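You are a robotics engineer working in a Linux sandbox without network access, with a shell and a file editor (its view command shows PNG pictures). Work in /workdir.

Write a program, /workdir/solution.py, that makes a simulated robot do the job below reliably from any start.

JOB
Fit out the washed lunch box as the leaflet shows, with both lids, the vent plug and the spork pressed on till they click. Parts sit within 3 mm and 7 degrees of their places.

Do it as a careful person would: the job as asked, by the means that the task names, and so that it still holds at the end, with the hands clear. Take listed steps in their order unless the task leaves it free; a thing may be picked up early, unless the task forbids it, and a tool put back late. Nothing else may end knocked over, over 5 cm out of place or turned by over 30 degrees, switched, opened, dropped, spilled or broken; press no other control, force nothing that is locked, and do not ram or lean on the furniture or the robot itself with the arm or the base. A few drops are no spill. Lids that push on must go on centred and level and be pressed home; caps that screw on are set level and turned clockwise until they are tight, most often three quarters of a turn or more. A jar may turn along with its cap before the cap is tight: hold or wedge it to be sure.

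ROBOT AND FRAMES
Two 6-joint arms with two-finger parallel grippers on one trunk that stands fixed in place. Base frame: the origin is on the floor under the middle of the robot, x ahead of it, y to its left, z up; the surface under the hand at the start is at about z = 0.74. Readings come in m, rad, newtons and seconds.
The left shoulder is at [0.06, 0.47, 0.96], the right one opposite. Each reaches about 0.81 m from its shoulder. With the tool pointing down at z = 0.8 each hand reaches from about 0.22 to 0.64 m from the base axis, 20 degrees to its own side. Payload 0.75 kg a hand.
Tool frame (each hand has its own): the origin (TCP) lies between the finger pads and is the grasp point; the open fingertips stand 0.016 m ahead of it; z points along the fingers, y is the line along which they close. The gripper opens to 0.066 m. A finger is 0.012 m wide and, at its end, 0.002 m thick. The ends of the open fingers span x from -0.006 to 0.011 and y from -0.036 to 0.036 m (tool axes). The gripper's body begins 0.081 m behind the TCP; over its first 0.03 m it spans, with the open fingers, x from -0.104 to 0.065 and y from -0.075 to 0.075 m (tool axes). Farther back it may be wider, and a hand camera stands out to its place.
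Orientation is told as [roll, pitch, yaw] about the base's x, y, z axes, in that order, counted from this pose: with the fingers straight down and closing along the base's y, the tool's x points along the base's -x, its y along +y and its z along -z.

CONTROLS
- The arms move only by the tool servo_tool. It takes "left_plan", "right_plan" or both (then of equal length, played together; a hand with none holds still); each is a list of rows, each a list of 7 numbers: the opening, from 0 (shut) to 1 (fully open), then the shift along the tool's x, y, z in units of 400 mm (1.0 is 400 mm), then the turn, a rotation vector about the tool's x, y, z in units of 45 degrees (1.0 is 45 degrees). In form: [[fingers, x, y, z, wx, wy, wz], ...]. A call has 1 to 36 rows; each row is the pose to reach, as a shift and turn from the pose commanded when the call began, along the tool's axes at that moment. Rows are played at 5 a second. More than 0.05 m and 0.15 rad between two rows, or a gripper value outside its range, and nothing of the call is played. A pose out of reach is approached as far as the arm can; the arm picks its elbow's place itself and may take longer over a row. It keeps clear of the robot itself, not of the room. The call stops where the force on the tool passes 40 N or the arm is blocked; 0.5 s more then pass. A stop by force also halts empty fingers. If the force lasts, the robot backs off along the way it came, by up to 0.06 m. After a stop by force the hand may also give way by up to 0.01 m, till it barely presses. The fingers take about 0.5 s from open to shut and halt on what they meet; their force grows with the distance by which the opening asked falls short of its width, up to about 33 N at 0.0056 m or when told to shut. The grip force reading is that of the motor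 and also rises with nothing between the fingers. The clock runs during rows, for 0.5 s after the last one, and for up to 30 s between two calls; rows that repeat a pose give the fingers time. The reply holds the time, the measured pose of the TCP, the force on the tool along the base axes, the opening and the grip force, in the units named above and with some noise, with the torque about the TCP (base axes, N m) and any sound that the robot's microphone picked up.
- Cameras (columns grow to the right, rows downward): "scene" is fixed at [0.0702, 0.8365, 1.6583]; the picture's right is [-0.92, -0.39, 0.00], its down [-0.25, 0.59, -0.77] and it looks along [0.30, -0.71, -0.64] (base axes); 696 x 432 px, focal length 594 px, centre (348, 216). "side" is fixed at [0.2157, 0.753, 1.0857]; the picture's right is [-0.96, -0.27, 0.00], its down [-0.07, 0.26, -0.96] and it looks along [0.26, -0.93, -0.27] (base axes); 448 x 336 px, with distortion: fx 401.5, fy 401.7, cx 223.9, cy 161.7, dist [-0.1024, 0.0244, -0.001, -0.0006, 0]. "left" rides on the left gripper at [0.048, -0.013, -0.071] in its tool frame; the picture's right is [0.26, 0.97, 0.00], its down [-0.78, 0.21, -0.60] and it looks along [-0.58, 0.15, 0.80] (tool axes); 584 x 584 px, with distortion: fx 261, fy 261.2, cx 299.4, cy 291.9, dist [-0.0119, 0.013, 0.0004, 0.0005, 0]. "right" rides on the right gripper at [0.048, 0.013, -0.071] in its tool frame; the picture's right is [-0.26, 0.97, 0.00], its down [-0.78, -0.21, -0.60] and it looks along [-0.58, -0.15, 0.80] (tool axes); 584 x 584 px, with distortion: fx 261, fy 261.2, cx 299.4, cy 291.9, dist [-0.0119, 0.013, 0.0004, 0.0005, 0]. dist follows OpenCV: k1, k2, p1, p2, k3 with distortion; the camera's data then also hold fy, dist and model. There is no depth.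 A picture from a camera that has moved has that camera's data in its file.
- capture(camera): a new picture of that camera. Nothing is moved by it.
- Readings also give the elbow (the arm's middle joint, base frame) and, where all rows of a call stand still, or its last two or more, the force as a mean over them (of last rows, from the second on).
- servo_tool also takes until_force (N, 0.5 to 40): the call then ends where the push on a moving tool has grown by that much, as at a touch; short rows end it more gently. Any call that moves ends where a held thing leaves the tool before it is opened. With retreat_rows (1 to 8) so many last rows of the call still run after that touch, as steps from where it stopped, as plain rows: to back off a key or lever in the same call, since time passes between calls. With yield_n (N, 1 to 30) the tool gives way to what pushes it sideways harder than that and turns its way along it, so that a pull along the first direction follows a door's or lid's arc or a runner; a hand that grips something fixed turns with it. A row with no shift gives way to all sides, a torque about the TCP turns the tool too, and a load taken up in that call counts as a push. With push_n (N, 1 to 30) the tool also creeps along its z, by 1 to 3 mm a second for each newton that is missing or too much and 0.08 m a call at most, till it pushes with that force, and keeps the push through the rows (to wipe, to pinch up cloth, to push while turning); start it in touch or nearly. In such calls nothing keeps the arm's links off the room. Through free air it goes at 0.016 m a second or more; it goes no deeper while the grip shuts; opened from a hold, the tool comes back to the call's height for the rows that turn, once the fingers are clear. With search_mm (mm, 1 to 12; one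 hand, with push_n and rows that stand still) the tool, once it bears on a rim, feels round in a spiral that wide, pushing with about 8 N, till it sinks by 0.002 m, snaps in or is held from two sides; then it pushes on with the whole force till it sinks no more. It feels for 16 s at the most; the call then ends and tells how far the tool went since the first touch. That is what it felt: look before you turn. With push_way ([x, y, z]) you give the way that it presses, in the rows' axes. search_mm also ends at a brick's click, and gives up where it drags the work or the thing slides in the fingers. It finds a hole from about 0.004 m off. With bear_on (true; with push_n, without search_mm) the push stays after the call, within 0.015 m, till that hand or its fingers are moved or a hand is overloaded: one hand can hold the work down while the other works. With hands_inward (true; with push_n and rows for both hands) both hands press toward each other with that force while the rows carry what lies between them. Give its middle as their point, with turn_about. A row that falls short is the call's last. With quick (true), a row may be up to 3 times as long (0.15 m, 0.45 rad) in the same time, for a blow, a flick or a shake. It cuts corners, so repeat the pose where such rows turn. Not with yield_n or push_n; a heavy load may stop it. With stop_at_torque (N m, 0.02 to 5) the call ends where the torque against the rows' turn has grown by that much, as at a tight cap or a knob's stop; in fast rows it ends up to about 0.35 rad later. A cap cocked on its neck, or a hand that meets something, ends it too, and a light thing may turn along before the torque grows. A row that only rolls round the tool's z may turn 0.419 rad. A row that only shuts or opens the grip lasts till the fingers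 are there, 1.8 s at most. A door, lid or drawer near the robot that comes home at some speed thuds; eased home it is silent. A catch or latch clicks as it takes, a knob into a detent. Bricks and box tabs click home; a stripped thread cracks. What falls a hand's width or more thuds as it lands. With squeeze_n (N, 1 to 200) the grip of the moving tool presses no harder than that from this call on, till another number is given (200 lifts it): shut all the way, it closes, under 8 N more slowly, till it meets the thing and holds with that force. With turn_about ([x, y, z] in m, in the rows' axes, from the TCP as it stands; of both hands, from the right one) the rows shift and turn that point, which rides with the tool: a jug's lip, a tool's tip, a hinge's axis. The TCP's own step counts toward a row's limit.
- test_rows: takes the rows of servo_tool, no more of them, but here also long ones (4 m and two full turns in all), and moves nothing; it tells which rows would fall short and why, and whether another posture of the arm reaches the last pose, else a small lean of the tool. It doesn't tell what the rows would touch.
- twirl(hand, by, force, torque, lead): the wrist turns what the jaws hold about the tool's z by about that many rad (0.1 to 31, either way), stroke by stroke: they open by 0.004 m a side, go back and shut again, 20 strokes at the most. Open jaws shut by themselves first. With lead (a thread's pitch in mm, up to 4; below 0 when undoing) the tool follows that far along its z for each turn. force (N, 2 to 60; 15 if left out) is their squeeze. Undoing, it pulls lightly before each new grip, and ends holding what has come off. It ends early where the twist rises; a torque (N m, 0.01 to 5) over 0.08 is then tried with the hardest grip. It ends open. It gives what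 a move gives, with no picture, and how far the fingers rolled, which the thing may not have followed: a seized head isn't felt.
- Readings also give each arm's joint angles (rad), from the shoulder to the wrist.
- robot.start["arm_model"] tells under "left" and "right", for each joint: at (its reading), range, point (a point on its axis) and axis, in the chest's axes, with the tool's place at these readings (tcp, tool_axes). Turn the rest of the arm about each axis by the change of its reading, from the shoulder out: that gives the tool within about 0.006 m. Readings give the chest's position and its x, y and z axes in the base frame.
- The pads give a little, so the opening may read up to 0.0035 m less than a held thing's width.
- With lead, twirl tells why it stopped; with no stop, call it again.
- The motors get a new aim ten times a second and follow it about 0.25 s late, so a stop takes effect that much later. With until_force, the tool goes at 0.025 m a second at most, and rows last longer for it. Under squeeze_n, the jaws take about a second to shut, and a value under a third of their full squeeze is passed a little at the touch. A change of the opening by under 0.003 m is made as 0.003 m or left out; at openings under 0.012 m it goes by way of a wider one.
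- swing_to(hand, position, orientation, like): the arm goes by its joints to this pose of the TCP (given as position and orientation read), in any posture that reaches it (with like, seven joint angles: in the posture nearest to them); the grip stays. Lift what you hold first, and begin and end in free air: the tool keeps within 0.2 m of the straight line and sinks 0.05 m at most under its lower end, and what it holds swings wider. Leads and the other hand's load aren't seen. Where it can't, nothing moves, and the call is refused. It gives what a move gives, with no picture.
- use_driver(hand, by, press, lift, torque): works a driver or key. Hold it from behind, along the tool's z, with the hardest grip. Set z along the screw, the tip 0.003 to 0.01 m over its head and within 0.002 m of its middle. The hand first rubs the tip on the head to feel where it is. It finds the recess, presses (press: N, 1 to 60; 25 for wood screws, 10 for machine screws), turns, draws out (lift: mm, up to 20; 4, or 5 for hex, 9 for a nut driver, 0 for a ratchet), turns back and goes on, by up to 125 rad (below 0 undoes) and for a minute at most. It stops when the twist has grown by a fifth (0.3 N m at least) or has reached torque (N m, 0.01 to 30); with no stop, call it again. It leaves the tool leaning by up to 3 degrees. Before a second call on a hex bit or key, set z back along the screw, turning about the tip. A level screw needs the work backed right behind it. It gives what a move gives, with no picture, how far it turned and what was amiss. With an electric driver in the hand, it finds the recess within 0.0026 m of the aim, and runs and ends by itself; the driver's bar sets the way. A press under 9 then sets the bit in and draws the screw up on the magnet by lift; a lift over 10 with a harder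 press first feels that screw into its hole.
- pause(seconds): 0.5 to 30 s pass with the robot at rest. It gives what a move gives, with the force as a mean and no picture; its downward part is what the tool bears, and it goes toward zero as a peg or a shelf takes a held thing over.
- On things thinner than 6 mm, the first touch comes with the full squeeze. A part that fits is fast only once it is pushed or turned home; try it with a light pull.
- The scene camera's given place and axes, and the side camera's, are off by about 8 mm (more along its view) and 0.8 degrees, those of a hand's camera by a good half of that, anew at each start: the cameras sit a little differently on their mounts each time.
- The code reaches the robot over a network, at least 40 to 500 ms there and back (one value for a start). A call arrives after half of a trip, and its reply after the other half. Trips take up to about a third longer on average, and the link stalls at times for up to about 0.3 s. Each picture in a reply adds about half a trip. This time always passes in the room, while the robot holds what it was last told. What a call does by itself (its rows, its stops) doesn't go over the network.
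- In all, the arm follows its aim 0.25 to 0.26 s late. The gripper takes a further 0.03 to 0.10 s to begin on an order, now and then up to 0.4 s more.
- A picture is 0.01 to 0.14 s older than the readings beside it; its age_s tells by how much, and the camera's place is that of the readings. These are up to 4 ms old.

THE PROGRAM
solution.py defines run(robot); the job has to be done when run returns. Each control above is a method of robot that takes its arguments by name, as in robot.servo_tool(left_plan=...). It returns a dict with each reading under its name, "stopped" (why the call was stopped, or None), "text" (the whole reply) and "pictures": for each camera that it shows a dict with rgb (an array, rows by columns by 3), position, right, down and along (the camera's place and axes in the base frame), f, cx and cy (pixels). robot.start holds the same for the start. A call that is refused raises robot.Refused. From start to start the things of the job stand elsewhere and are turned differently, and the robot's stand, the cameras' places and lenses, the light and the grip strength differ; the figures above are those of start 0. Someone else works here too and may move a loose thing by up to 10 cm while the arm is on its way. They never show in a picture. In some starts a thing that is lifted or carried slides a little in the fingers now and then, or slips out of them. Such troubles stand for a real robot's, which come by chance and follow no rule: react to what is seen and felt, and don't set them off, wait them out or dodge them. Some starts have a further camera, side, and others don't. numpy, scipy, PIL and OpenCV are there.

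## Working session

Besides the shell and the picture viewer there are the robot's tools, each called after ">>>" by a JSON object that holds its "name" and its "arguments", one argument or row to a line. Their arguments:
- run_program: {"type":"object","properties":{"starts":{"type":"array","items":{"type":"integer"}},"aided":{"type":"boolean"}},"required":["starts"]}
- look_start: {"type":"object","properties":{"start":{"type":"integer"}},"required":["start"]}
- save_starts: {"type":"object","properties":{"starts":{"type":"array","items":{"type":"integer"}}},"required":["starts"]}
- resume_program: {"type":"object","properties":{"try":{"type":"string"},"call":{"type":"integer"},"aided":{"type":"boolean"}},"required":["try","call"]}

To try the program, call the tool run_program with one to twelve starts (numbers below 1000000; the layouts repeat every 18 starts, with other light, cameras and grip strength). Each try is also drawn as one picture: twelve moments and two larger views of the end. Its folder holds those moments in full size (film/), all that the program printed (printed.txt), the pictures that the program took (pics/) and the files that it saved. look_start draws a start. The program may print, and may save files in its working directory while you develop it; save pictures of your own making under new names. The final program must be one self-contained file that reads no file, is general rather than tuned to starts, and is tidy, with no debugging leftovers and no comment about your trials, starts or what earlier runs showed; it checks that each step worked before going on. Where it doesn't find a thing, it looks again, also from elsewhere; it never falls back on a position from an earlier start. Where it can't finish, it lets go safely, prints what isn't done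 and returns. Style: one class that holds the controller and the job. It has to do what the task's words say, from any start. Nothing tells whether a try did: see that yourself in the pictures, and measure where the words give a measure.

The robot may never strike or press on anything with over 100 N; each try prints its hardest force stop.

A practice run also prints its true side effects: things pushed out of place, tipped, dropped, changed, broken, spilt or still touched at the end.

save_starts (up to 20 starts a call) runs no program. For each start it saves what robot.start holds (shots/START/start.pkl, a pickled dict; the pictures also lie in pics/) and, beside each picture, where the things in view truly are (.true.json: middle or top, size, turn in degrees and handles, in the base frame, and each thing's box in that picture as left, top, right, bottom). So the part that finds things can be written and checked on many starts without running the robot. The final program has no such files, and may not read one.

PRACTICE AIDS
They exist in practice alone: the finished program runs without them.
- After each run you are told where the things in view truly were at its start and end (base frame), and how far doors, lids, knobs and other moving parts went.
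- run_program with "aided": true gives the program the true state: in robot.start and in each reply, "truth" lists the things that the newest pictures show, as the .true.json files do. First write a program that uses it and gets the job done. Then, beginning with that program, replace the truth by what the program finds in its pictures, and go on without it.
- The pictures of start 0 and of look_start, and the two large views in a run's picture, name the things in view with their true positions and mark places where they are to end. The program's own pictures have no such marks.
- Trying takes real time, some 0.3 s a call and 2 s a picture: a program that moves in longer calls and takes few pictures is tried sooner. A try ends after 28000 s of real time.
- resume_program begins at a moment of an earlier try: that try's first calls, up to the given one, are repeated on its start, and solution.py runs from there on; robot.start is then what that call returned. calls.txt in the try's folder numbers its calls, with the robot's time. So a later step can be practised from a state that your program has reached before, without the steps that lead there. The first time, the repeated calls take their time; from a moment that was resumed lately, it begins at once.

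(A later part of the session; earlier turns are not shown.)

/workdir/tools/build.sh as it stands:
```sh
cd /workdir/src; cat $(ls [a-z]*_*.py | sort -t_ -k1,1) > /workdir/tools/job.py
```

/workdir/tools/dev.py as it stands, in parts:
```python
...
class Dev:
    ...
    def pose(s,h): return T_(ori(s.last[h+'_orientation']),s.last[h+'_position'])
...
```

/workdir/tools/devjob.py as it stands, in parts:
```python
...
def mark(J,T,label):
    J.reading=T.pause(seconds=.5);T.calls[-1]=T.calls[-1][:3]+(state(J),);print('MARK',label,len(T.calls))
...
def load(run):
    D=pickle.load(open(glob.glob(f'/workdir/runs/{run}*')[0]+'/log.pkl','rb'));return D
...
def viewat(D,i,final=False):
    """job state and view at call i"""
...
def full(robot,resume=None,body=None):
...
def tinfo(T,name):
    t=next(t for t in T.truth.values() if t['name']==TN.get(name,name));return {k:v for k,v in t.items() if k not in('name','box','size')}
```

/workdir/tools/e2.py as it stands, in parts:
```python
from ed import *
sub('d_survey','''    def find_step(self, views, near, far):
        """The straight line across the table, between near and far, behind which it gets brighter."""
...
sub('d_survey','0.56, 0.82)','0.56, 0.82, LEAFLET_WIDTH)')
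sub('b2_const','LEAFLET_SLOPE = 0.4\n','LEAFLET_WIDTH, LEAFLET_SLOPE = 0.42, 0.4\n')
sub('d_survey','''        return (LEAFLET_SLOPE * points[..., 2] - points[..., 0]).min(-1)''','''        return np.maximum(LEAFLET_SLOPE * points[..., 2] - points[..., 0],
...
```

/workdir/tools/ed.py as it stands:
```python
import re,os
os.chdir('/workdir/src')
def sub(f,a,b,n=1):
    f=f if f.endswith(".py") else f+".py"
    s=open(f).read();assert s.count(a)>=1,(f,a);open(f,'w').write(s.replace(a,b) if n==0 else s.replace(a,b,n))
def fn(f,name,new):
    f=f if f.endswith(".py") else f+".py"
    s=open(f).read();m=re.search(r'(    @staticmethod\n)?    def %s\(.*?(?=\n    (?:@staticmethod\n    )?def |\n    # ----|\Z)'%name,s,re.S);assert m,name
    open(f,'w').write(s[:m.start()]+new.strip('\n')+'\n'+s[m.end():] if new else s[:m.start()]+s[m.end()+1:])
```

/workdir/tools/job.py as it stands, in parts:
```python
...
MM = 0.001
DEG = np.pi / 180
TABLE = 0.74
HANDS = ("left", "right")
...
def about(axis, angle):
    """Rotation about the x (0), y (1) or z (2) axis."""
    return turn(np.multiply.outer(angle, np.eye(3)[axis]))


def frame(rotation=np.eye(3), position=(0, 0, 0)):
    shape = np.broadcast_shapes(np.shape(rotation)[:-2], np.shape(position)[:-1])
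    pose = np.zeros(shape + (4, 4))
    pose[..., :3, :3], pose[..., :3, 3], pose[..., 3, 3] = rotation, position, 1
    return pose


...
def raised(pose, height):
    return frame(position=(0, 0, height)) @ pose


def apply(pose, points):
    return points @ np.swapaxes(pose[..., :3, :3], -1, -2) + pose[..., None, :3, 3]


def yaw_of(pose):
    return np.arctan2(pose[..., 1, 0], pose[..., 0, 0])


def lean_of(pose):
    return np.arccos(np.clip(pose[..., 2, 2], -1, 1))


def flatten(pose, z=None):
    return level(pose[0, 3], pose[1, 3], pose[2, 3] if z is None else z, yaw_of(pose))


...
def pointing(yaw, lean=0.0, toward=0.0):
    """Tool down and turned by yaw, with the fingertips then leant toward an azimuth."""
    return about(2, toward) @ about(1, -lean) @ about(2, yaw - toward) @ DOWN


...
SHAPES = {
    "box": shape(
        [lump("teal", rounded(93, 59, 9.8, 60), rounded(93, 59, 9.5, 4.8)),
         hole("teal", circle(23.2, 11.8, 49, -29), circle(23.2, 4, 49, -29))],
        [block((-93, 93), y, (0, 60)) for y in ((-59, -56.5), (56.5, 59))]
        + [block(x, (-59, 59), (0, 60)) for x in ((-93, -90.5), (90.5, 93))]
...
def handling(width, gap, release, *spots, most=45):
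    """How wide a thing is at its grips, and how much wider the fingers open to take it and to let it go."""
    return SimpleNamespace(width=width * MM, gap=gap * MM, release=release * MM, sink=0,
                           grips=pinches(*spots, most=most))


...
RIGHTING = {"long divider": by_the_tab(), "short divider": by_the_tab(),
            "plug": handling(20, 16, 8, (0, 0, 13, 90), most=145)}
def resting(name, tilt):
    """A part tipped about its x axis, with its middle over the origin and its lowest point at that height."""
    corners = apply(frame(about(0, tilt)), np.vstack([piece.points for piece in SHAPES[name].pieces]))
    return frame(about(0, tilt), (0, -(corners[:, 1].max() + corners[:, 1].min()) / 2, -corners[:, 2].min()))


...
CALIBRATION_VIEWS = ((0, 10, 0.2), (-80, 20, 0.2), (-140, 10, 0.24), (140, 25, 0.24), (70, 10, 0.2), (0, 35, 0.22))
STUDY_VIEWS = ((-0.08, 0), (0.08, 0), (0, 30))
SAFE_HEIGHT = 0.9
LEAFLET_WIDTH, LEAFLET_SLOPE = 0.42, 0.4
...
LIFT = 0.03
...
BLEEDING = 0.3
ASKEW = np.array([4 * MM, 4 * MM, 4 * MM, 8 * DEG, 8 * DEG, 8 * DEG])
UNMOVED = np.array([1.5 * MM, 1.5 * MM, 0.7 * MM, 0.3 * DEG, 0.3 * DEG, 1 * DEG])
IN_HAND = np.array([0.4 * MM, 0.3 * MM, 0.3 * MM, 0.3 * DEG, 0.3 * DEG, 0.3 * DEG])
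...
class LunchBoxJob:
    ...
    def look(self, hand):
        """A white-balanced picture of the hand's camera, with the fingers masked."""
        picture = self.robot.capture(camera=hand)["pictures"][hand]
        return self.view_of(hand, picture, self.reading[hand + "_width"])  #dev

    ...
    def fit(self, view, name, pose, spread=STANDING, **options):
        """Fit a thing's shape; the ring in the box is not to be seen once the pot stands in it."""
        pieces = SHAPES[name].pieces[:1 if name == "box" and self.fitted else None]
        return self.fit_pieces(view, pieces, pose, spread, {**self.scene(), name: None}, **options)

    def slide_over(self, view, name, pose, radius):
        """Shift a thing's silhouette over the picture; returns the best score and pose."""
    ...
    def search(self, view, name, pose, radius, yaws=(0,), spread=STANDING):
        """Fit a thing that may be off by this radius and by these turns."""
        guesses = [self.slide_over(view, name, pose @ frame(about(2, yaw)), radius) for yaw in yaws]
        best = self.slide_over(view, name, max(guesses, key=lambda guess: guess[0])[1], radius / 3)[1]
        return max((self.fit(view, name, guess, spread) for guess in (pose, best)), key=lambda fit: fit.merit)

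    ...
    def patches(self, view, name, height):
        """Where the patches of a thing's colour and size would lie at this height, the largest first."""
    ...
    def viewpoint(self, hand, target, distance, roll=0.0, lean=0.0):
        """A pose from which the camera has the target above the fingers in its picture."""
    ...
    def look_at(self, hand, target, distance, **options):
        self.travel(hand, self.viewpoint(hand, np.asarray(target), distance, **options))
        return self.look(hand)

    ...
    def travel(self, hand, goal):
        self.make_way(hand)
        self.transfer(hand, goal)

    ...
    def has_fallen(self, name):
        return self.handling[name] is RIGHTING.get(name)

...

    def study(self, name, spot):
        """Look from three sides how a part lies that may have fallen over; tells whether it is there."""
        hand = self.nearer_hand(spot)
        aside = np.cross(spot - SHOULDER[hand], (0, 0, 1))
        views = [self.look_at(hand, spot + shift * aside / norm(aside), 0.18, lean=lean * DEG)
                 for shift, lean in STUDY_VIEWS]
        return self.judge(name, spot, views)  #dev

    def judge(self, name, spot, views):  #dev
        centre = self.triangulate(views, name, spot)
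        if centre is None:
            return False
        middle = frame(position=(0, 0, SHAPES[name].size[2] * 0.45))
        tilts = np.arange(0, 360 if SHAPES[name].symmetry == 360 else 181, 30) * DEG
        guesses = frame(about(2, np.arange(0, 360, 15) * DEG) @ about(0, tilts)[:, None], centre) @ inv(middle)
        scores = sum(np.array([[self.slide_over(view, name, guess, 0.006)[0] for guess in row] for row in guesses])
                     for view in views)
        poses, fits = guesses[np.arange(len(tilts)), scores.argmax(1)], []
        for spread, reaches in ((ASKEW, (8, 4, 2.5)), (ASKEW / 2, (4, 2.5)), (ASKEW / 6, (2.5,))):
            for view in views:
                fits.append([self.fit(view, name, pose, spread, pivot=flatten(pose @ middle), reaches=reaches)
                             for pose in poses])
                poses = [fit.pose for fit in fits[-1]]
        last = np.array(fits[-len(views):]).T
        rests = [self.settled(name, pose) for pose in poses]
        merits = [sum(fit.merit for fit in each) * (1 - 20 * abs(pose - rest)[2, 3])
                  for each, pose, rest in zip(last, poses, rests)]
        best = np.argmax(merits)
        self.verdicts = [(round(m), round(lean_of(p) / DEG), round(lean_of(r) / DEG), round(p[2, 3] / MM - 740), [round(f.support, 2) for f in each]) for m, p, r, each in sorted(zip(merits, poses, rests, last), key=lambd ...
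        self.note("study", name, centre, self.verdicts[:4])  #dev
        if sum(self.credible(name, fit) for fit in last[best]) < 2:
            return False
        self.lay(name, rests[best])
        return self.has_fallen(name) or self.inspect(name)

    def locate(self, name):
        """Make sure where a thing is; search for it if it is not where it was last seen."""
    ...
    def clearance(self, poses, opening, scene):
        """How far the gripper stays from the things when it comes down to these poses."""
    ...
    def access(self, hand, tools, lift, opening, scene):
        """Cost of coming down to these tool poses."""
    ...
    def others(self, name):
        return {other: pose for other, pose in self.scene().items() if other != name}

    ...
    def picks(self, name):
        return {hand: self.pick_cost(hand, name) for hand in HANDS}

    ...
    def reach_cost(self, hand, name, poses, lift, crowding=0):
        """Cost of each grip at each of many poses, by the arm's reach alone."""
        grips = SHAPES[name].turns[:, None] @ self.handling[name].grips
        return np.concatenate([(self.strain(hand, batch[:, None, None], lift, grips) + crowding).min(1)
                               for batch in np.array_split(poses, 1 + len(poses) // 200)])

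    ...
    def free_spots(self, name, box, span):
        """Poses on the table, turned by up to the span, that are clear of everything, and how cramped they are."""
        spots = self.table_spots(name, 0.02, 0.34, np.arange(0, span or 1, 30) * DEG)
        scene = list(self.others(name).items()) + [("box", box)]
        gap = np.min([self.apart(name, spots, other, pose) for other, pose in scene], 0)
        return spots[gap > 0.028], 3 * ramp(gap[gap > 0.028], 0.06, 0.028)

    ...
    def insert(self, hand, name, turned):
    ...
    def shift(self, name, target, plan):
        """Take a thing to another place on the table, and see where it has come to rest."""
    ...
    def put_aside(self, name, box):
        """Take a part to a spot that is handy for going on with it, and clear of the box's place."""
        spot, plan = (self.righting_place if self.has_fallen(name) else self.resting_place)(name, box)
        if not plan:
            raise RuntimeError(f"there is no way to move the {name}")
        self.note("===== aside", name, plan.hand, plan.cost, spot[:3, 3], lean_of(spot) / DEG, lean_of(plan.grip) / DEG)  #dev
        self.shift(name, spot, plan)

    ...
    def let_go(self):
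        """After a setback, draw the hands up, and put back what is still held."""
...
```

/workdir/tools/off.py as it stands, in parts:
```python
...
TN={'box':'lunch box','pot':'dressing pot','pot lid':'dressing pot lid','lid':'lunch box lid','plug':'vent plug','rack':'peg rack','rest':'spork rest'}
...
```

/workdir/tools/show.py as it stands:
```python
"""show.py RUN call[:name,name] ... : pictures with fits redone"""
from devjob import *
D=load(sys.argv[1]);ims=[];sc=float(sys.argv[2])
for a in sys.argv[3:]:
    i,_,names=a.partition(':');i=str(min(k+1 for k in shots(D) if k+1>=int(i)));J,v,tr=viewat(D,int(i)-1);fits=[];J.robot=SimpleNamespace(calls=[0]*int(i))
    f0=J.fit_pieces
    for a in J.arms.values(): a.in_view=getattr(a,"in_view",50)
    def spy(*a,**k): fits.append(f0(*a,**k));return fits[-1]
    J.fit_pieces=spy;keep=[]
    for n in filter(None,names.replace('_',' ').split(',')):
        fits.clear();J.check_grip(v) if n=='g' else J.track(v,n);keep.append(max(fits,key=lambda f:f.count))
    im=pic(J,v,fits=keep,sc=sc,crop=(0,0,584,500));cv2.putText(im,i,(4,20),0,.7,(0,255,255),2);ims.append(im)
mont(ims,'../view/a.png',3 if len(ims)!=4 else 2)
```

>>> {"name": "resume_program", "arguments": {
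  "try": "029_start13",
  "call": 332,
  "aided": true
}}

```text
start 13: the program ran to its end; ended at 700 s after 137 calls; force stops 0; side effects: none; picture: runs/030_start13/film.png
truly, at the start (base frame, m): lunch box middle [0.527, -0.129, 0.77], turned -85.0 degrees; dressing pot middle [0.307, -0.156, 0.76], turned 178.0 degrees; long divider middle [0.451, 0.134, 0.774], turned -71.0 degrees; short divider middle [0.412, 0.12, 0.774], turned -71.0 degrees; ice pack middle [0.364, -0.024, 0.751], turned -110.0 degrees; dressing pot lid middle [0.606, 0.048, 0.746], turned -38.0 degrees; lunch box lid middle [0.638, -0.382, 0.757], turned 9.0 degrees; vent plug middle [0.339, -0.102, 0.75], turned -150.0 degrees; spork middle [0.408, -0.198, 0.757], turned -93.0 degrees; peg rack middle [0.433, 0.128, 0.755], turned -71.0 degrees; spork rest middle [0.408, -0.193, 0.746], turned -93.0 degrees
truly, at the end (base frame, m): lunch box middle [0.364, -0.031, 0.77], turned -180.0 degrees; dressing pot middle [0.115, -0.127, 0.065], turned 140.0 degrees; long divider middle [0.43, 0.271, 0.744], turned -61.0 degrees; short divider middle [0.41, 0.239, 0.747], turned -26.0 degrees; ice pack middle [0.348, -0.339, 0.751], turned 8.0 degrees; dressing pot lid middle [0.603, 0.081, 0.746], turned -40.0 degrees; lunch box lid middle [0.638, -0.382, 0.757], turned 9.0 degrees; vent plug middle [0.503, -0.195, 0.75], turned 90.0 degrees; spork middle [0.412, -0.198, 0.757], turned -89.0 degrees; peg rack middle [0.434, 0.128, 0.755], turned -71.0 degrees; spork rest middle [0.41, -0.193, 0.746], turned -91.0 degrees; leaflet middle [0.807, -0.014, 0.873], turned -95.0 degrees
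Setback the plug is not to be found
Setback the fingers did not close on the long divider
```

```bash
cd /workdir; grep -vE "lowered" runs/030_start13/full.txt | cut -c1-260 | grep -v " down" | head -70
```

```text
[341] study plug [ 420.9 -463.6  752.9] [(112, 89, 90, 12, [0.79, 0.87, 0.94]), (28, 132, 132, 17, [0.39, 0.29, 0.64]), (27, 156, 156, 22, [0.29, 0.38, 0.61]), (25, 13, 0, -4, [0.37, 0.41, 0.51])]
{'centre': [0.424, -0.466, 0.75], 'yaw': 115.0, 'tilt': 90, 'foot_top_z': [0.737, 0.763]}
MARK seen plug 342
[342] ===== aside plug right 0.04 [ 510. -200.  750.] 90.0 90.0
[346] track plug 55 0.9 [ 0.5  0.5 -0.4 -0.2 -0.1 -0. ] [0.1 0.2 0.6 0.3 0.3 0.4] 0.41 
[354] closed 18.3 [ 0.4 -0.  -1.1] -0.27 33.1
[356] grip plug 38 0.84 [ 0.1 -0.3 -1.3  0.  -0.2 -0.1] 0.33 
[358] grip plug 40 0.89 [ 0.1  0.1 -0.1 -0.   0.1  0. ] 0.26 
[381] study plug [ 498.5 -193.1  752.2] [(52, 154, 154, 20, [0.36, 0.5, 0.89]), (40, 116, 116, 17, [0.32, 0.35, 0.76]), (33, 6, 0, -5, [0.56, 0.39, 0.59]), (33, 124, 124, 14, [0.15, 0.54, 0.67])]
Setback the plug is not to be found
MARK plug 442
[451] study long divider [446.4 290.7 747.4] [(447, 91, 90, 2, [0.94, 0.92, 0.91]), (447, 91, 90, 2, [0.94, 0.92, 0.91]), (445, 91, 90, 2, [0.94, 0.91, 0.91]), (372, 91, 90, 2, [0.93, 0.89, 0.89])]
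{'centre': [0.458, 0.286, 0.744], 'yaw': -62.0, 'tilt': 90, 'foot_top_z': [0.74, 0.749]}
MARK seen long divider 452
[452] ===== aside long divider left 8.82 [581.5 322.6 740. ] 0.0 130.0
[456] track long divider 164 0.91 [-0.6 -0.3 -0.7  0.2  0.   0. ] [0.1 0.1 0.3 0.3 0.2 0.1] -0.1 
[465] closed 0.0 [ 1.4 -0.  -1.1] 0.07 25.8
Setback the fingers did not close on the long divider
MARK long divider 469
```

```bash
cd /workdir; sed -n '/MARK seen long/,$p' runs/030_start13/full.txt | cut -c1-160; cd tools; python show.py 030 0.85 346 356 358 376 379 381 447 451 456
```

```text
MARK seen long divider 452
[452] ===== aside long divider left 8.82 [581.5 322.6 740. ] 0.0 130.0
[456] track long divider 164 0.91 [-0.6 -0.3 -0.7  0.2  0.   0. ] [0.1 0.1 0.3 0.3 0.2 0.1] -0.1 
[457]     down [-1.2 -1.7 -7.  -0.   0.1  0.2] [0.5, -0.2, 0.9]
[458]     down [ 0.6 -0.4 -2.8 -0.3 -0.3 -0.1] [-1.8, 0.6, 1.1]
[459]     down [ 0.1 -0.4  0.3 -0.3 -0.2 -0.2] [-1.5, 0.8, 1.3]
[459]   lowered 3 [ 0.1 -0.4  0.3 -0.3 -0.2 -0.2]
[460]     down [ 0.8  0.2 -5.2 -0.2 -0.2 -0.2] [-2.9, 1.6, 1.6]
[461]     down [ 0.3  0.7 -1.8  0.   0.1 -0.1] [-1.9, 1.2, 3.8]
[461]   lowered 2 [ 0.3  0.7 -1.8  0.   0.1 -0.1]
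[462]     down [ 0.1  0.8 -6.7 -0.1  0.  -0.3] [-7.6, 2.7, 7.6]
[463]     down [-0.1  0.8 -6.6 -0.  -0.2 -0.4] [-9.8, 2.6, 9.9]
[465] closed 0.0 [ 1.4 -0.  -1.1] 0.07 25.8
Setback the fingers did not close on the long divider
MARK long divider 469
```

View /workdir/view/a.png

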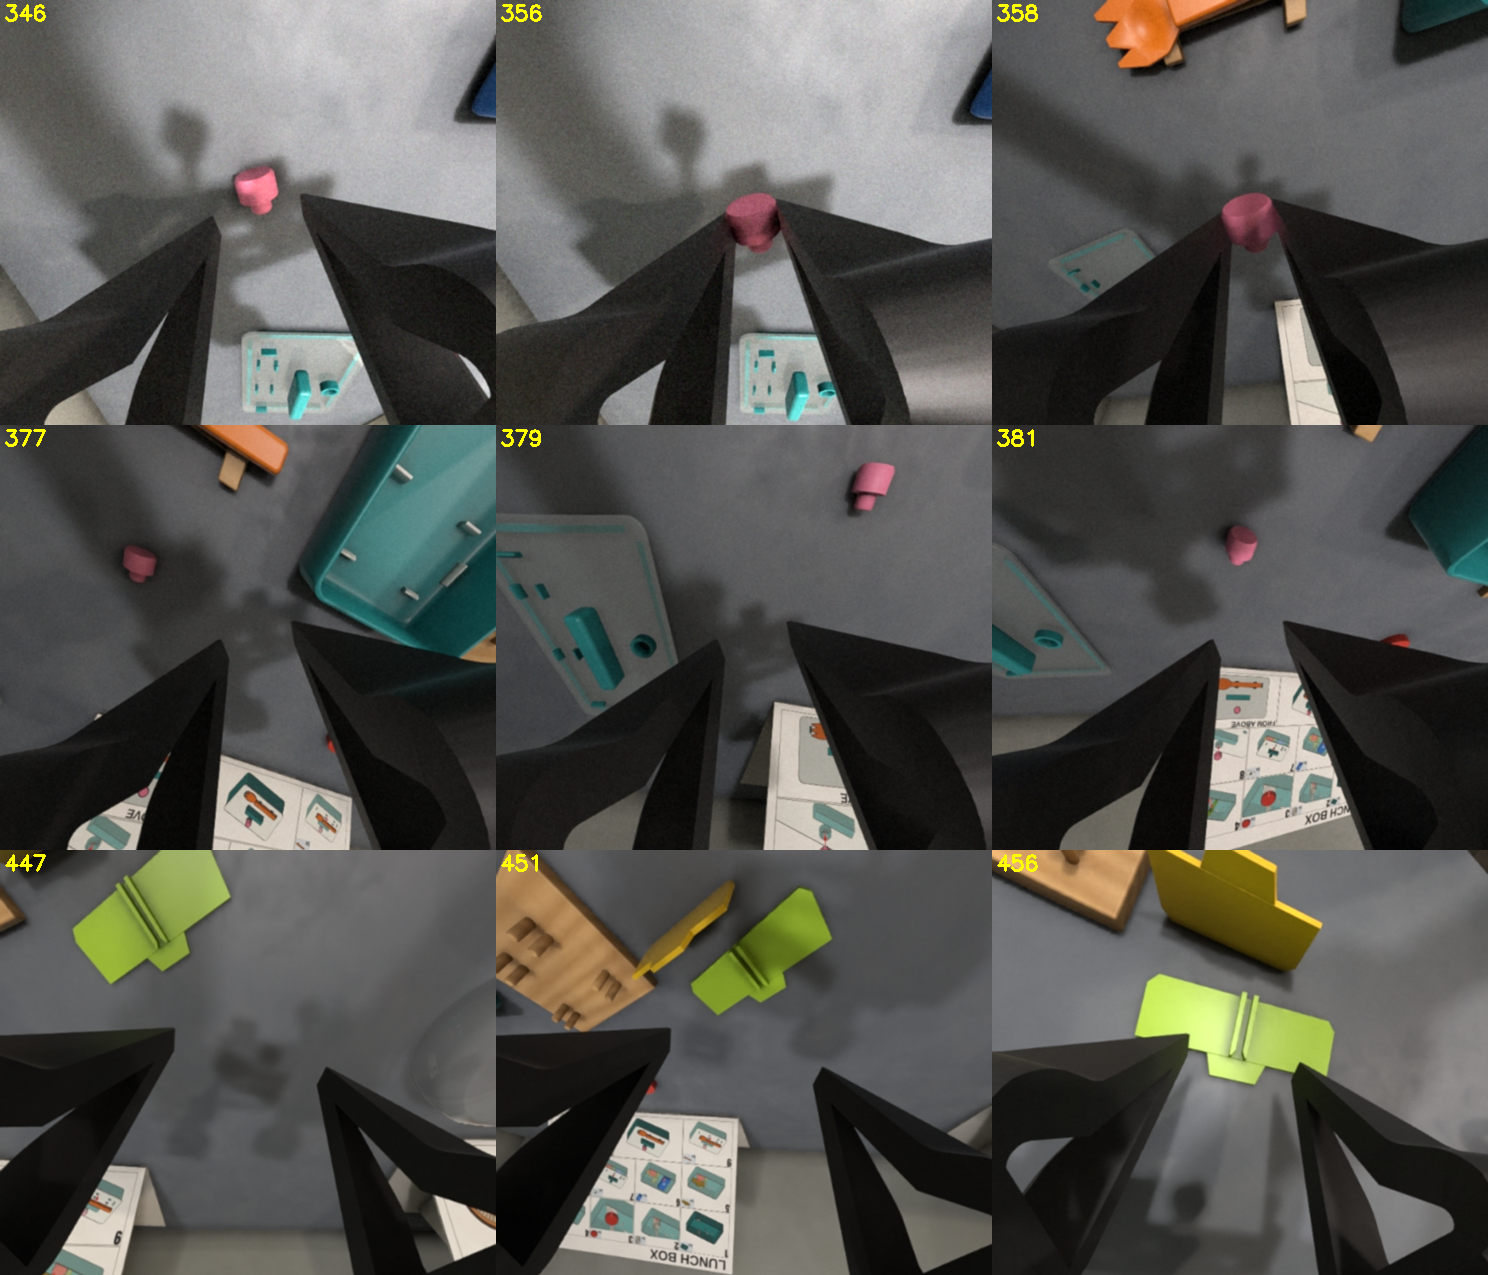

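```bash
cd /workdir/tools; cat > t38.py <<'E'
from devjob import *
D=load('030')
for name,calls in (('plug',(337,339,341)),('plug',(377,379,381)),('long divider',(447,449,451))):
    R=[viewat(D,i-1) for i in calls];J=R[-1][0];J.robot=SimpleNamespace(calls=[]);J.inspect=lambda n:True
    t=[t for t in R[0][2] if t['name']==TN.get(name,name)][0];print(t);t0=time.time()
    spot=J.patches(R[0][1],name,.755)[0]
    for r in R:
        f=J.search(r[1],name,J.where[name] if calls[0]==377 else viewat(D,calls[-1]+4 if name=='plug' else 455)[0].where[name],.02);print((f.pose[:3,3]/MM).round(1),f.support,f.count,J.patches(r[1],name,.75)[:1]/MM, (r[1].joints/DEG).round())
print(D['start']['arm_model']['right'])
E
python t38.py
```

```text
{'name': 'vent plug', 'centre': [0.424, -0.466, 0.75], 'size': [0.02, 0.02, 0.02], 'yaw': 115.0, 'tilt': 90, 'foot_top_z': [0.737, 0.763]}
[ 432.2 -460.6  750.1] 0.8979591836734694 44 [[ 421.1 -465.6  750. ]] [ 12.  17. 107.   2.  56.   3.]
[ 433.4 -457.5  750.1] 0.9180327868852459 56 [[ 422.3 -461.9  750. ]] [-13.  17. 107.   2.  56.   3.]
[ 433.7 -458.6  750.1] 0.9361702127659575 44 [[ 421.6 -463.7  750. ]] [ -0.  -3. 140.   3.  17.   2.]
{'name': 'vent plug', 'centre': [0.503, -0.195, 0.75], 'size': [0.02, 0.02, 0.02], 'yaw': 90.0, 'tilt': 90, 'foot_top_z': [0.737, 0.763]}
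[ 512.  -194.4  750.2] 0.9347826086956522 43 [[ 499.5 -195.   750. ]] [40. 45. 58.  2. 77.  3.]
[ 511.5 -191.4  750.1] 0.8571428571428571 54 [[ 499.2 -191.4  750. ]] [22. 46. 57.  2. 77.  3.]
[ 512.1 -192.   750.1] 0.9375 45 [[ 498.7 -192.4  750. ]] [ 31.  19. 110.   2.  20.   3.]
{'name': 'long divider', 'centre': [0.458, 0.286, 0.744], 'size': [0.111, 0.009, 0.048], 'yaw': -62.0, 'tilt': 90, 'foot_top_z': [0.74, 0.749]}
[432.3 276.8 741.8] 0.9464285714285714 159 [[455.3 281.2 750. ]] [-13.  27.  90.  -3.  61.  -2.]
[433.3 277.2 742.1] 0.8936170212765957 168 [[442.3 292.5 750. ]] [-35.  27.  91.  -3.  61.  -2.]
[433.  276.4 741.1] 0.896551724137931 156 [[437.6 298.1 750. ]] [-24.   7. 126.  -4.  20.  -1.]
{'at': [0.8683, 0.05253, 0.0, 1.44251, -0.00035, 1.65928, 0.86516], 'range': [[-3.05433, 3.05433], [-1.81514, 1.22173], [0.0, 0.0], [0.03491, 3.10669], [-3.05433, 3.05433], [-1.8326, 2.19911], [-3.05433, 3.05433]], 'point': [[0.06, -0.47, -0.048], [0.06, -0.47, 0.0], [0.06, -0.47, 0.0], [0.1086, -0.4126, 0.2965], [0.2375, -0.2604, 0.3116], [0.3019, -0.1843, 0.3192], [0.3011, -0.1853, 0.2144]], 'axis': [[0.0, 0.0, 1.0], [-0.7632, 0.6462, 0.0], [0.0, 0.0, 0.0], [-0.7632, 0.6462, 0.0], [0.6443, 0.761, 0.0757], [-0.7632, 0.6462, -0.0003], [-0.008, -0.01, -0.9999]], 'slides': [False, False, False, False, False, False, False], 'tcp': [0.3004, -0.1863, 0.1194], 'tool_axes': [[-1.0, -0.0022, 0.0072], [-0.0023, 0.9999, -0.0099], [-0.0072, -0.0099, -0.9999]]}
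```

```bash
cd /workdir/tools; cat > e9.py <<'E'
from ed import *
sub('d_survey','middle = frame(position=(0, 0, SHAPES[name].size[2] * 0.45))','middle = frame(position=SHAPES[name].pieces[0].points.mean(0))')
sub('d_survey','''        for spread, reaches in ((ASKEW, (8, 4, 2.5)), (ASKEW / 2, (4, 2.5)), (ASKEW / 6, (2.5,))):
            for view in views:
                fits.append([self.fit(view, name, pose, spread, pivot=flatten(pose @ middle), reaches=reaches)
                             for pose in poses])
''','''        for angle, reaches in ((10, (8, 4, 2.5)), (4, (4, 2.5)), (1.5, (3, 2.5))):
            spread = np.repeat((2 * MM, angle * DEG), 3)
            for view in views:
                poses = [self.slide_over(view, name, pose, 0.005)[1] for pose in poses]
                fits.append([self.fit(view, name, pose, spread, pivot=flatten(pose @ middle), reaches=reaches)
                             for pose in poses])
''')
sub('b2_const','ASKEW = np.array([4 * MM, 4 * MM, 4 * MM, 8 * DEG, 8 * DEG, 8 * DEG])\n','')
E
PYTHONPATH=. python e9.py; sh build.sh; cat > t38.py <<'E'
from devjob import *
def go(run,name,calls):
    D=load(run)
    R=[viewat(D,i-1) for i in calls];J=R[-1][0];J.robot=SimpleNamespace(calls=[]);J.inspect=lambda n:True
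    t=[t for r in R for t in r[2] if t['name']==TN.get(name,name)][0];t0=time.time()
    spot=np.r_[t['centre'][:2],.755]
    ok=J.judge(name,spot,[r[1] for r in R]);p=J.where.get(name,np.eye(4))
    print('   ',ok,'%.1fs'%(time.time()-t0),'true',t['centre'],t['yaw'],t['tilt'],'got',(p@(0,0,SHAPES[name].size[2]/2,1))[:3]/MM,round(yaw_of(p)/DEG),round(lean_of(p)/DEG))
if __name__=='__main__':
  for a in (('029','long divider',(233,235,237)),('029','short divider',(261,263,265)),('029','plug',(327,329,331)),('030','plug',(337,339,341)),('030','plug',(377,379,381)),('030','long divider',(447,449,451))): go(*a)
E
python t38.py
```

```text
[0] study long divider [455.7 280.2 704.3] [(533, 90, 90, 1, [0.91, 0.96, 0.93]), (531, 90, 90, 1, [0.91, 0.96, 0.93]), (530, 90, 90, 1, [0.91, 0.95, 0.93]), (451, 90, 90, 1, [0.87, 0.95, 0.91])]
    True 3.8s true [0.458, 0.286, 0.744] -62.0 90 got [453.7 288.2 741.5] -62 90
[0] study short divider [415.3 247.4 750.5] [(425, 0, 0, 0, [0.97, 0.98, 0.99]), (420, 0, 0, 1, [0.97, 0.97, 0.98]), (417, 0, 0, 1, [0.93, 0.98, 0.99]), (279, 8, 8, -4, [0.81, 0.86, 0.98])]
    True 2.2s true [0.417, 0.246, 0.764] -70.0 0 got [413.8 248.5 764. ] -69 0
[0] study plug [ 421.9 -463.8  749.9] [(122, 88, 90, 10, [0.82, 0.92, 0.96]), (121, 88, 90, 10, [0.78, 0.94, 0.94]), (120, 87, 90, 10, [0.8, 0.92, 0.94]), (39, 158, 158, 22, [0.65, 0.46, 0.45])]
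    True 1.8s true [0.424, -0.466, 0.75] 115.0 90 got [ 427.8 -461.2  750. ] -65 90
[0] study plug [ 420.9 -463.6  752.9] [(125, 89, 90, 10, [0.88, 0.89, 0.94]), (125, 88, 90, 11, [0.88, 0.89, 0.94]), (124, 89, 90, 11, [0.88, 0.89, 0.94]), (40, 161, 161, 23, [0.42, 0.48, 0.63])]
    True 1.8s true [0.424, -0.466, 0.75] 115.0 90 got [ 428.4 -460.8  750. ] -65 90
[0] study plug [ 498.5 -193.1  752.2] [(129, 90, 90, 11, [0.91, 0.9, 0.94]), (125, 90, 90, 11, [0.91, 0.88, 0.91]), (57, 153, 153, 20, [0.35, 0.47, 0.96]), (57, 154, 154, 20, [0.35, 0.44, 0.96])]
    True 1.9s true [0.503, -0.195, 0.75] 90.0 90 got [ 506.2 -192.4  750. ] -89 90
[0] study long divider [446.4 290.7 747.4] [(437, 91, 90, 1, [0.94, 0.9, 0.91]), (434, 91, 90, 1, [0.94, 0.9, 0.9]), (434, 91, 90, 1, [0.94, 0.9, 0.9]), (366, 91, 90, 1, [0.93, 0.88, 0.89])]
    True 4.1s true [0.458, 0.286, 0.744] -62.0 90 got [454.3 287.6 741.5] -62 90
```

```bash
cd /workdir/tools; cat > ../solution.py <<'E'
import sys; sys.path.insert(0,'/workdir/tools')
from devjob import *
def tumble(J,n,tilt):
    J.handling[n]=RIGHTING[n];picks=J.picks(n);spots,cost=J.free_spots(n,J.where['box'],360);spots=spots@resting(n,tilt*DEG)
    reach=np.min([(picks[h].min(0)+J.reach_cost(h,n,spots,LIFT)).min(1) for h in HANDS],0)
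    for i in np.argsort(cost+reach)[:600:5]:
        plan=J.plan(n,spots[i],LIFT,picks)
        if plan: return J.shift(n,spots[i],plan)
    print('no tumble')
def body(J,T):
    n='plug'
    try:
        J.locate(n)
        J.put_aside(n,J.where['box']);print(tinfo(T,n));mark(J,T,'up')
        for tilt in (90,180): tumble(J,n,tilt);print(tinfo(T,n))
        mark(J,T,'upside down')
        for _ in range(3):
            if J.has_fallen(n): J.put_aside(n,J.where['box']);print(tinfo(T,n))
    except RuntimeError as e: print('Setback',e);J.let_go()
    mark(J,T,n)
def run(robot): full(robot,('030_start13',442),body)
E
```

```text
(no output)
```

>>> {"name": "resume_program", "arguments": {
  "try": "030_start13",
  "call": 442,
  "aided": true
}}

```text
start 13: the program ran to its end; ended at 881 s after 146 calls; force stops 0; side effects: none; picture: runs/031_start13/film.png
truly, at the start (base frame, m): lunch box middle [0.527, -0.129, 0.77], turned -85.0 degrees; dressing pot middle [0.307, -0.156, 0.76], turned 178.0 degrees; long divider middle [0.451, 0.134, 0.774], turned -71.0 degrees; short divider middle [0.412, 0.12, 0.774], turned -71.0 degrees; ice pack middle [0.364, -0.024, 0.751], turned -110.0 degrees; dressing pot lid middle [0.606, 0.048, 0.746], turned -38.0 degrees; lunch box lid middle [0.638, -0.382, 0.757], turned 9.0 degrees; vent plug middle [0.339, -0.102, 0.75], turned -150.0 degrees; spork middle [0.408, -0.198, 0.757], turned -93.0 degrees; peg rack middle [0.433, 0.128, 0.755], turned -71.0 degrees; spork rest middle [0.408, -0.193, 0.746], turned -93.0 degrees
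truly, at the end (base frame, m): lunch box middle [0.364, -0.031, 0.77], turned -180.0 degrees; long divider middle [0.458, 0.286, 0.744], turned -62.0 degrees; short divider middle [0.417, 0.246, 0.764], turned -70.0 degrees; ice pack middle [0.348, -0.339, 0.751], turned 8.0 degrees; dressing pot lid middle [0.603, 0.081, 0.746], turned -40.0 degrees; lunch box lid middle [0.638, -0.382, 0.757], turned 9.0 degrees; vent plug middle [0.462, -0.341, 0.75], turned 116.0 degrees; spork middle [0.412, -0.198, 0.757], turned -89.0 degrees; spork rest middle [0.41, -0.193, 0.746], turned -91.0 degrees; juice jug middle [0.37, 0.556, 0.774], turned -90.0 degrees; dust cover middle [0.545, 0.575, 0.778], turned -90.0 degrees; juicer motor base middle [0.48, 0.775, 0.779], turned -90.0 degrees; peg rack middle [0.434, 0.128, 0.755], turned -71.0 degrees
Setback the plug does not lie as expected
```

```bash
cd /workdir; grep -vE "lowered" runs/031_start13/full.txt | cut -c1-220 | grep -v "   down" | head -70
```

```text
[450] study plug [ 498.7 -192.9  751.7] [(121, 90, 90, 11, [0.91, 0.85, 0.92]), (120, 90, 90, 11, [0.91, 0.84, 0.9]), (54, 152, 152, 19, [0.38, 0.47, 0.91]), (48, 157, 157, 20, [0.32, 0.41, 0.89])]
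[450] ===== aside plug right 7.46 [ 540. -120.  740.] 0.0 130.0
[454] track plug 54 0.93 [0.6 0.1 0.5 0.2 0.2 0. ] [0.1 0.1 0.6 0.3 0.3 0.4] 0.12 
[465] closed 18.3 [-0.2  0.   0.8] 0.07 32.8
[467] grip plug 38 0.86 [ 0.8 -0.3 -1.2  0.1 -1.3 -0.2] 0.39 
[469] grip plug 38 0.88 [ 0.  -0.1 -0.2 -0.1 -0.1  0.1] 0.22 
[494] study plug [ 542.7 -120.7  755.2] [(141, 177, 180, 25, [0.92, 0.94, 0.9]), (139, 177, 180, 26, [0.92, 0.93, 0.88]), (126, 2, 0, -3, [0.89, 0.96, 0.92]), (124, 2, 0, -3, [0.88, 0.96, 0.92])]
{'centre': [0.545, -0.123, 0.75], 'yaw': -11.0, 'tilt': 0, 'foot_top_z': [0.74, 0.76]}
MARK up 495
[499] track plug 48 0.94 [ 3.1 -0.3 -0.1  0.1  0.1 -0.1] [0.1 0.1 0.6 0.3 0.3 1. ] 0.08 
[510] closed 18.3 [-0.2  0.  -0.9] -0.18 32.7
[512] grip plug 34 0.83 [ 0.2 -0.7 -0.5  0.4  0.3  0.5] 0.12 
[515] grip plug 38 0.93 [-0.1  0.2 -0.2 -0.  -0.1 -0. ] 0.47 
[539] study plug [ 544.1 -216.7  753. ] [(120, 90, 90, 11, [0.92, 0.92, 0.83]), (116, 89, 90, 11, [0.91, 0.91, 0.81]), (57, 56, 56, 6, [0.82, 0.4, 0.65]), (41, 37, 37, 3, [0.62, 0.49, 0.5])]
{'centre': [0.546, -0.217, 0.75], 'yaw': -179.0, 'tilt': 90, 'foot_top_z': [0.737, 0.763]}
no tumble
{'centre': [0.546, -0.217, 0.75], 'yaw': -179.0, 'tilt': 90, 'foot_top_z': [0.737, 0.763]}
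MARK upside down 540
[540] ===== aside plug right 8.22 [ 460. -340.  740.] 0.0 140.0
[544] track plug 67 0.94 [-1.3  0.9 -2.7 -0.1  0.2  0. ] [0.1 0.6 0.3 0.3 0.3 0.4] 0.13 
[553] closed 18.3 [-0.8  0.   0.2] 0.33 32.9
[555] grip plug 40 0.95 [-0.5 -0.5 -0.5 -0.1  0.3 -0.1] 0.07 
[557] grip plug 40 0.95 [0.2 0.1 0.1 0.1 0.  0.1] 0.03 
[580] study plug [ 460.  -339.1  755.9] [(137, 179, 180, 26, [0.9, 0.96, 0.92]), (137, 179, 180, 26, [0.88, 0.96, 0.92]), (122, 1, 0, -3, [0.91, 0.96, 0.9]), (121, 2, 0, -3, [0.91, 0.95, 0.9])]
{'centre': [0.462, -0.341, 0.75], 'yaw': 116.0, 'tilt': 0, 'foot_top_z': [0.74, 0.76]}
[580] ===== aside plug right 7.6 [ 455.  -348.7  750. ] 90.0 50.0
[584] track plug 40 0.53 [-1.8 -6.2 -1.1  0.  -0.1 22.4] [0.1 1.  0.5 0.3 0.3 4.9] 0.4 wide
Setback the plug does not lie as expected
MARK plug 588
```

```bash
cd /workdir/tools; cat > e9.py <<'E'
from ed import *
sub('b2_const','STUDY_VIEWS = ((-0.08, 0), (0.08, 0), (0, 30))\n','''LOW_VIEWS = np.array([frame(pointing(yaw, 40 * DEG, yaw), about(2, yaw) @ (-back, 0, height))
                      for yaw in np.arange(0, 360, 20) * DEG for back, height in ((0.03, 0.045), (0.06, 0.08))])
''')
fn('d_survey','settled','''
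    def settled(self, name, pose):
        """A measured pose, made exact where the part rests squarely, and how far it was off what it rests on."""
        model = SHAPES[name]
        middle = frame(position=model.pieces[0].points.mean(0))
        if not model.symmetry:
            pose = pose @ frame(about(2, -np.arctan2(pose[2, 0], pose[2, 1])))
        tipped = frame(about(0, np.round(np.arctan2(pose[2, 1], pose[2, 2]) * 2 / np.pi) * np.pi / 2))
        carrier = pose @ middle @ inv(tipped)
        if lean_of(carrier) < (3.5 if model.symmetry else 14) * DEG:
            pose = flatten(carrier) @ tipped @ inv(middle)
        tops = [TABLE]
        for other, place in self.others(name).items():
            spot = (inv(place) @ carrier)[:2, 3]
            tops += [place[2, 3] + high[2] for low, high in SHAPES[other].solids
                     if (low[:2] < spot).all() and (spot < high[:2]).all()]
        lowest = min(apply(pose, piece.points)[:, 2].min() for piece in model.pieces)
        gap = min(lowest - np.array(tops), key=abs)
        return raised(pose, -gap) if gap < (3 if model.symmetry else 7) * MM else pose, abs(gap)
''')
sub('d_survey','''        views = [self.look_at(hand, spot + shift * aside / norm(aside), 0.18, lean=lean * DEG)
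                 for shift, lean in STUDY_VIEWS]
''','''        views = [self.look_at(hand, spot + shift * aside / norm(aside), 0.18) for shift in (-0.08, 0.08)]
        self.travel(hand, self.low_viewpoint(hand, name, spot))
        views.append(self.look(hand))
''')
sub('d_survey','''    def study(self''','''    def low_viewpoint(self, hand, name, spot):
        """A pose with room round it from which the camera sees a spot as much from the side as may be."""
        tools, opening, scene = frame(position=spot) @ LOW_VIEWS, self.arms[hand].opening, self.others(name)
        cost = self.access(hand, tools, LIFT, opening, scene) + 100 * LOW_VIEWS[:, 2, 3]
        cost[self.clearance(tools, opening, scene) < 0.015] = np.inf
        return tools[cost.argmin()] if np.isfinite(cost.min()) else self.viewpoint(hand, spot, 0.18, lean=30 * DEG)

    def study(self''')
sub('d_survey','''            spread = np.repeat((2 * MM, angle * DEG), 3)
''','''            spread = np.r_[2 * MM, 2 * MM, 0.7 * MM, np.full(3, angle * DEG)]
''')
sub('d_survey','''        rests = [self.settled(name, pose) for pose in poses]
        merits = [sum(fit.merit for fit in each) * (1 - 20 * abs(pose - rest)[2, 3])
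                  for each, pose, rest in zip(last, poses, rests)]
''','''        rests, gaps = zip(*(self.settled(name, pose) for pose in poses))
        merits = [sum(fit.merit for fit in each) * (1 - 15 * min(gap, 0.01)) for each, gap in zip(last, gaps)]
''')
sub('d_survey','round(p[2, 3] / MM - 740), [round(f.support, 2) for f in each]) for m, p, r, each in sorted(zip(merits, poses, rests, last)','round(g / MM), [round(f.support, 2) for f in each]) for m, p, r, each, g in sorted(zip(merits, poses, rests, last, gaps)')
E
PYTHONPATH=. python e9.py; sh build.sh; sed -i "s/('030','long divider',(447,449,451)))/('030','long divider',(447,449,451)),('031','plug',(490,492,494)),('031','plug',(576,578,580)))/" t38.py; python t38.py
cat > ../solution.py <<'E'
import sys; sys.path.insert(0,'/workdir/tools')
from devjob import *
def tumble(J,n,tilt):
    J.handling[n]=RIGHTING[n];picks=J.picks(n);spots,cost=J.free_spots(n,J.where['box'],360);spots=spots@resting(n,tilt*DEG)
    reach=np.min([(picks[h].min(0)+J.reach_cost(h,n,spots,LIFT)).min(1) for h in HANDS],0)
    if tilt==90: cost=cost+5*(1-np.cos(yaw_of(spots)+np.pi/2))+10*abs(spots[:,0,3]-.5)
    for i in np.argsort(cost+reach)[:600:5]:
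        plan=J.plan(n,spots[i],LIFT,picks)
        if plan: return J.shift(n,spots[i],plan)
    print('no tumble')
def body(J,T):
    n='plug'
    try:
        J.locate(n)
        for tilt in (90,180): tumble(J,n,tilt);print(tinfo(T,n))
        mark(J,T,'upside down')
        for _ in range(3):
            if J.has_fallen(n): J.put_aside(n,J.where['box']);print(tinfo(T,n))
    except RuntimeError as e: print('Setback',e);J.let_go()
    mark(J,T,n)
def run(robot): full(robot,('031_start13',495),body)
E
```

```text
[0] study long divider [455.7 280.2 704.3] [(50, 112, 112, 57, [0.27, 0.46, 0.29]), (50, 91, 91, 43, [0.3, 0.46, 0.19]), (49, 86, 86, 70, [0.27, 0.49, 0.29]), (48, 86, 86, 71, [0.25, 0.49, 0.3])]
    False 4.3s true [0.458, 0.286, 0.744] -62.0 90 got [ 0.  0. 24.] 0 0
[0] study short divider [415.3 247.4 750.5] [(355, 1, 0, 4, [0.89, 0.92, 0.98]), (336, 1, 0, 6, [0.9, 0.89, 0.98]), (326, 1, 0, 7, [0.89, 0.86, 0.98]), (173, 166, 166, 21, [0.59, 0.57, 0.86])]
    True 2.2s true [0.417, 0.246, 0.764] -70.0 0 got [413.9 248.2 764. ] 111 0
[0] study plug [ 421.9 -463.8  749.9] [(117, 88, 90, 0, [0.8, 0.92, 0.92]), (117, 88, 90, 0, [0.8, 0.92, 0.92]), (116, 88, 90, 0, [0.78, 0.92, 0.92]), (38, 22, 22, 5, [0.64, 0.49, 0.51])]
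    True 1.8s true [0.424, -0.466, 0.75] 115.0 90 got [ 427.8 -461.2  750. ] -65 90
[0] study plug [ 420.9 -463.6  752.9] [(126, 89, 90, 2, [0.9, 0.89, 0.94]), (124, 89, 90, 2, [0.9, 0.87, 0.94]), (123, 89, 90, 2, [0.9, 0.87, 0.94]), (35, 161, 161, 4, [0.41, 0.38, 0.64])]
    True 1.9s true [0.424, -0.466, 0.75] 115.0 90 got [ 427.7 -460.7  750. ] -65 90
[0] study plug [ 498.5 -193.1  752.2] [(124, 90, 90, 2, [0.91, 0.86, 0.94]), (123, 90, 90, 1, [0.91, 0.86, 0.92]), (59, 154, 154, 0, [0.34, 0.48, 0.94]), (49, 157, 157, 2, [0.27, 0.4, 0.92])]
    True 1.8s true [0.503, -0.195, 0.75] 90.0 90 got [ 505.5 -192.7  750. ] -89 90
[0] study long divider [446.4 290.7 747.4] [(437, 91, 90, 0, [0.95, 0.9, 0.9]), (436, 91, 90, 0, [0.94, 0.9, 0.9]), (435, 91, 90, 0, [0.94, 0.9, 0.9]), (378, 91, 90, 6, [0.93, 0.88, 0.89])]
    True 3.9s true [0.458, 0.286, 0.744] -62.0 90 got [454.1 287.6 741.5] -62 90
[0] study plug [ 542.7 -120.7  755.2] [(132, 2, 0, 1, [0.93, 0.96, 0.92]), (131, 2, 0, 1, [0.91, 0.96, 0.92]), (128, 177, 180, 8, [0.92, 0.95, 0.92]), (127, 177, 180, 7, [0.92, 0.95, 0.9])]
    True 1.7s true [0.545, -0.123, 0.75] -11.0 0 got [ 543.6 -119.8  745.5] -152 0
[0] study plug [ 460.  -339.1  755.9] [(132, 2, 0, 1, [0.96, 0.95, 0.94]), (129, 2, 0, 1, [0.93, 0.95, 0.9]), (123, 179, 180, 8, [0.92, 0.95, 0.94]), (122, 179, 180, 8, [0.92, 0.95, 0.94])]
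    True 1.7s true [0.462, -0.341, 0.75] 116.0 0 got [ 461.  -338.6  745.5] 138 0
```

>>> {"name": "resume_program", "arguments": {
  "try": "031_start13",
  "call": 495,
  "aided": true
}}

```text
start 13: the program ran to its end; ended at 898 s after 101 calls; force stops 0; side effects: none; picture: runs/032_start13/film.png
truly, at the start (base frame, m): lunch box middle [0.527, -0.129, 0.77], turned -85.0 degrees; dressing pot middle [0.307, -0.156, 0.76], turned 178.0 degrees; long divider middle [0.451, 0.134, 0.774], turned -71.0 degrees; short divider middle [0.412, 0.12, 0.774], turned -71.0 degrees; ice pack middle [0.364, -0.024, 0.751], turned -110.0 degrees; dressing pot lid middle [0.606, 0.048, 0.746], turned -38.0 degrees; lunch box lid middle [0.638, -0.382, 0.757], turned 9.0 degrees; vent plug middle [0.339, -0.102, 0.75], turned -150.0 degrees; spork middle [0.408, -0.198, 0.757], turned -93.0 degrees; peg rack middle [0.433, 0.128, 0.755], turned -71.0 degrees; spork rest middle [0.408, -0.193, 0.746], turned -93.0 degrees
truly, at the end (base frame, m): lunch box middle [0.364, -0.031, 0.77], turned -180.0 degrees; long divider middle [0.458, 0.286, 0.744], turned -62.0 degrees; short divider middle [0.417, 0.246, 0.764], turned -70.0 degrees; ice pack middle [0.348, -0.339, 0.751], turned 8.0 degrees; dressing pot lid middle [0.603, 0.081, 0.746], turned -40.0 degrees; lunch box lid middle [0.638, -0.382, 0.757], turned 9.0 degrees; vent plug middle [0.545, -0.122, 0.75], turned -11.0 degrees; spork middle [0.412, -0.198, 0.757], turned -89.0 degrees; spork rest middle [0.41, -0.193, 0.746], turned -91.0 degrees; leaflet middle [0.807, -0.014, 0.873], turned -95.0 degrees; juice jug middle [0.37, 0.556, 0.774], turned -90.0 degrees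; peg rack middle [0.434, 0.128, 0.755], turned -71.0 degrees; dust cover middle [0.545, 0.575, 0.778], turned -90.0 degrees; juicer motor base middle [0.48, 0.775, 0.779], turned -90.0 degrees
```

```bash
cd /workdir; grep -vE "lowered" runs/032_start13/full.txt | cut -c1-220 | grep -v "   down" | head -70
```

```text
[503] study plug [ 542.8 -120.4  753.9] [(129, 1, 0, 0, [0.88, 0.95, 0.86]), (129, 2, 0, 0, [0.88, 0.95, 0.84]), (88, 173, 180, 8, [0.73, 0.95, 0.64]), (81, 170, 180, 8, [0.67, 0.91, 0.66])]
[505] track plug 49 0.96 [ 1.7  0.4 -0.1  0.  -0.   0. ] [0.2 0.2 0.6 0.3 0.3 1. ] -0.23 
[509] track plug 66 0.86 [-2.5  0.2  0.9 -0.   0.3 -6.7] [0.1 0.7 0.4 0.3 0.2 3.7] 0.18 wide
[522] closed 18.3 [ 0.4  0.  -1.3] 0.47 32.9
[524] grip plug 42 0.95 [ 0.3 -0.3 -0.6  0.3 -0.8 -0.6] 0.08 
[526] grip plug 42 0.95 [ 0.1 -0.  -0.   0.1 -0.2 -0.1] 0.06 
[551] study plug [ 499.2 -181.   751.7] [(127, 89, 90, 1, [0.94, 0.89, 0.84]), (127, 89, 90, 1, [0.94, 0.87, 0.85]), (54, 150, 150, 0, [0.6, 0.53, 0.62]), (43, 19, 19, 6, [0.66, 0.39, 0.59])]
{'centre': [0.503, -0.183, 0.75], 'yaw': 90.0, 'tilt': 90, 'foot_top_z': [0.737, 0.763]}
no tumble
{'centre': [0.503, -0.183, 0.75], 'yaw': 90.0, 'tilt': 90, 'foot_top_z': [0.737, 0.763]}
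MARK upside down 552
[552] ===== aside plug right 7.47 [ 540. -120.  740.] 0.0 130.0
[556] track plug 55 0.95 [ 0.7  0.  -1.   0.1  0.1 -0. ] [0.1 0.1 0.6 0.3 0.3 0.4] 0.06 
[564] closed 18.3 [-0.6  0.   0.1] -0.11 32.9
[566] grip plug 41 0.91 [ 0.2 -0.3 -1.5  0.  -1.3 -0.1] 0.32 
[568] grip plug 39 0.87 [-0.   0.  -0.2 -0.1 -0.1  0.1] 0.26 
[593] study plug [ 542.9 -119.5  754.3] [(138, 2, 0, 1, [0.9, 0.96, 0.93]), (135, 2, 0, 1, [0.88, 0.96, 0.91]), (88, 173, 180, 8, [0.67, 0.95, 0.71]), (74, 167, 180, 8, [0.65, 0.88, 0.63])]
[595] track plug 49 0.96 [ 0.3 -1.3 -0.5  0.1 -0.1 -0.1] [0.2 0.2 0.7 0.3 0.3 1. ] -0.4 
{'centre': [0.545, -0.122, 0.75], 'yaw': -11.0, 'tilt': 0, 'foot_top_z': [0.74, 0.76]}
MARK plug 596
```

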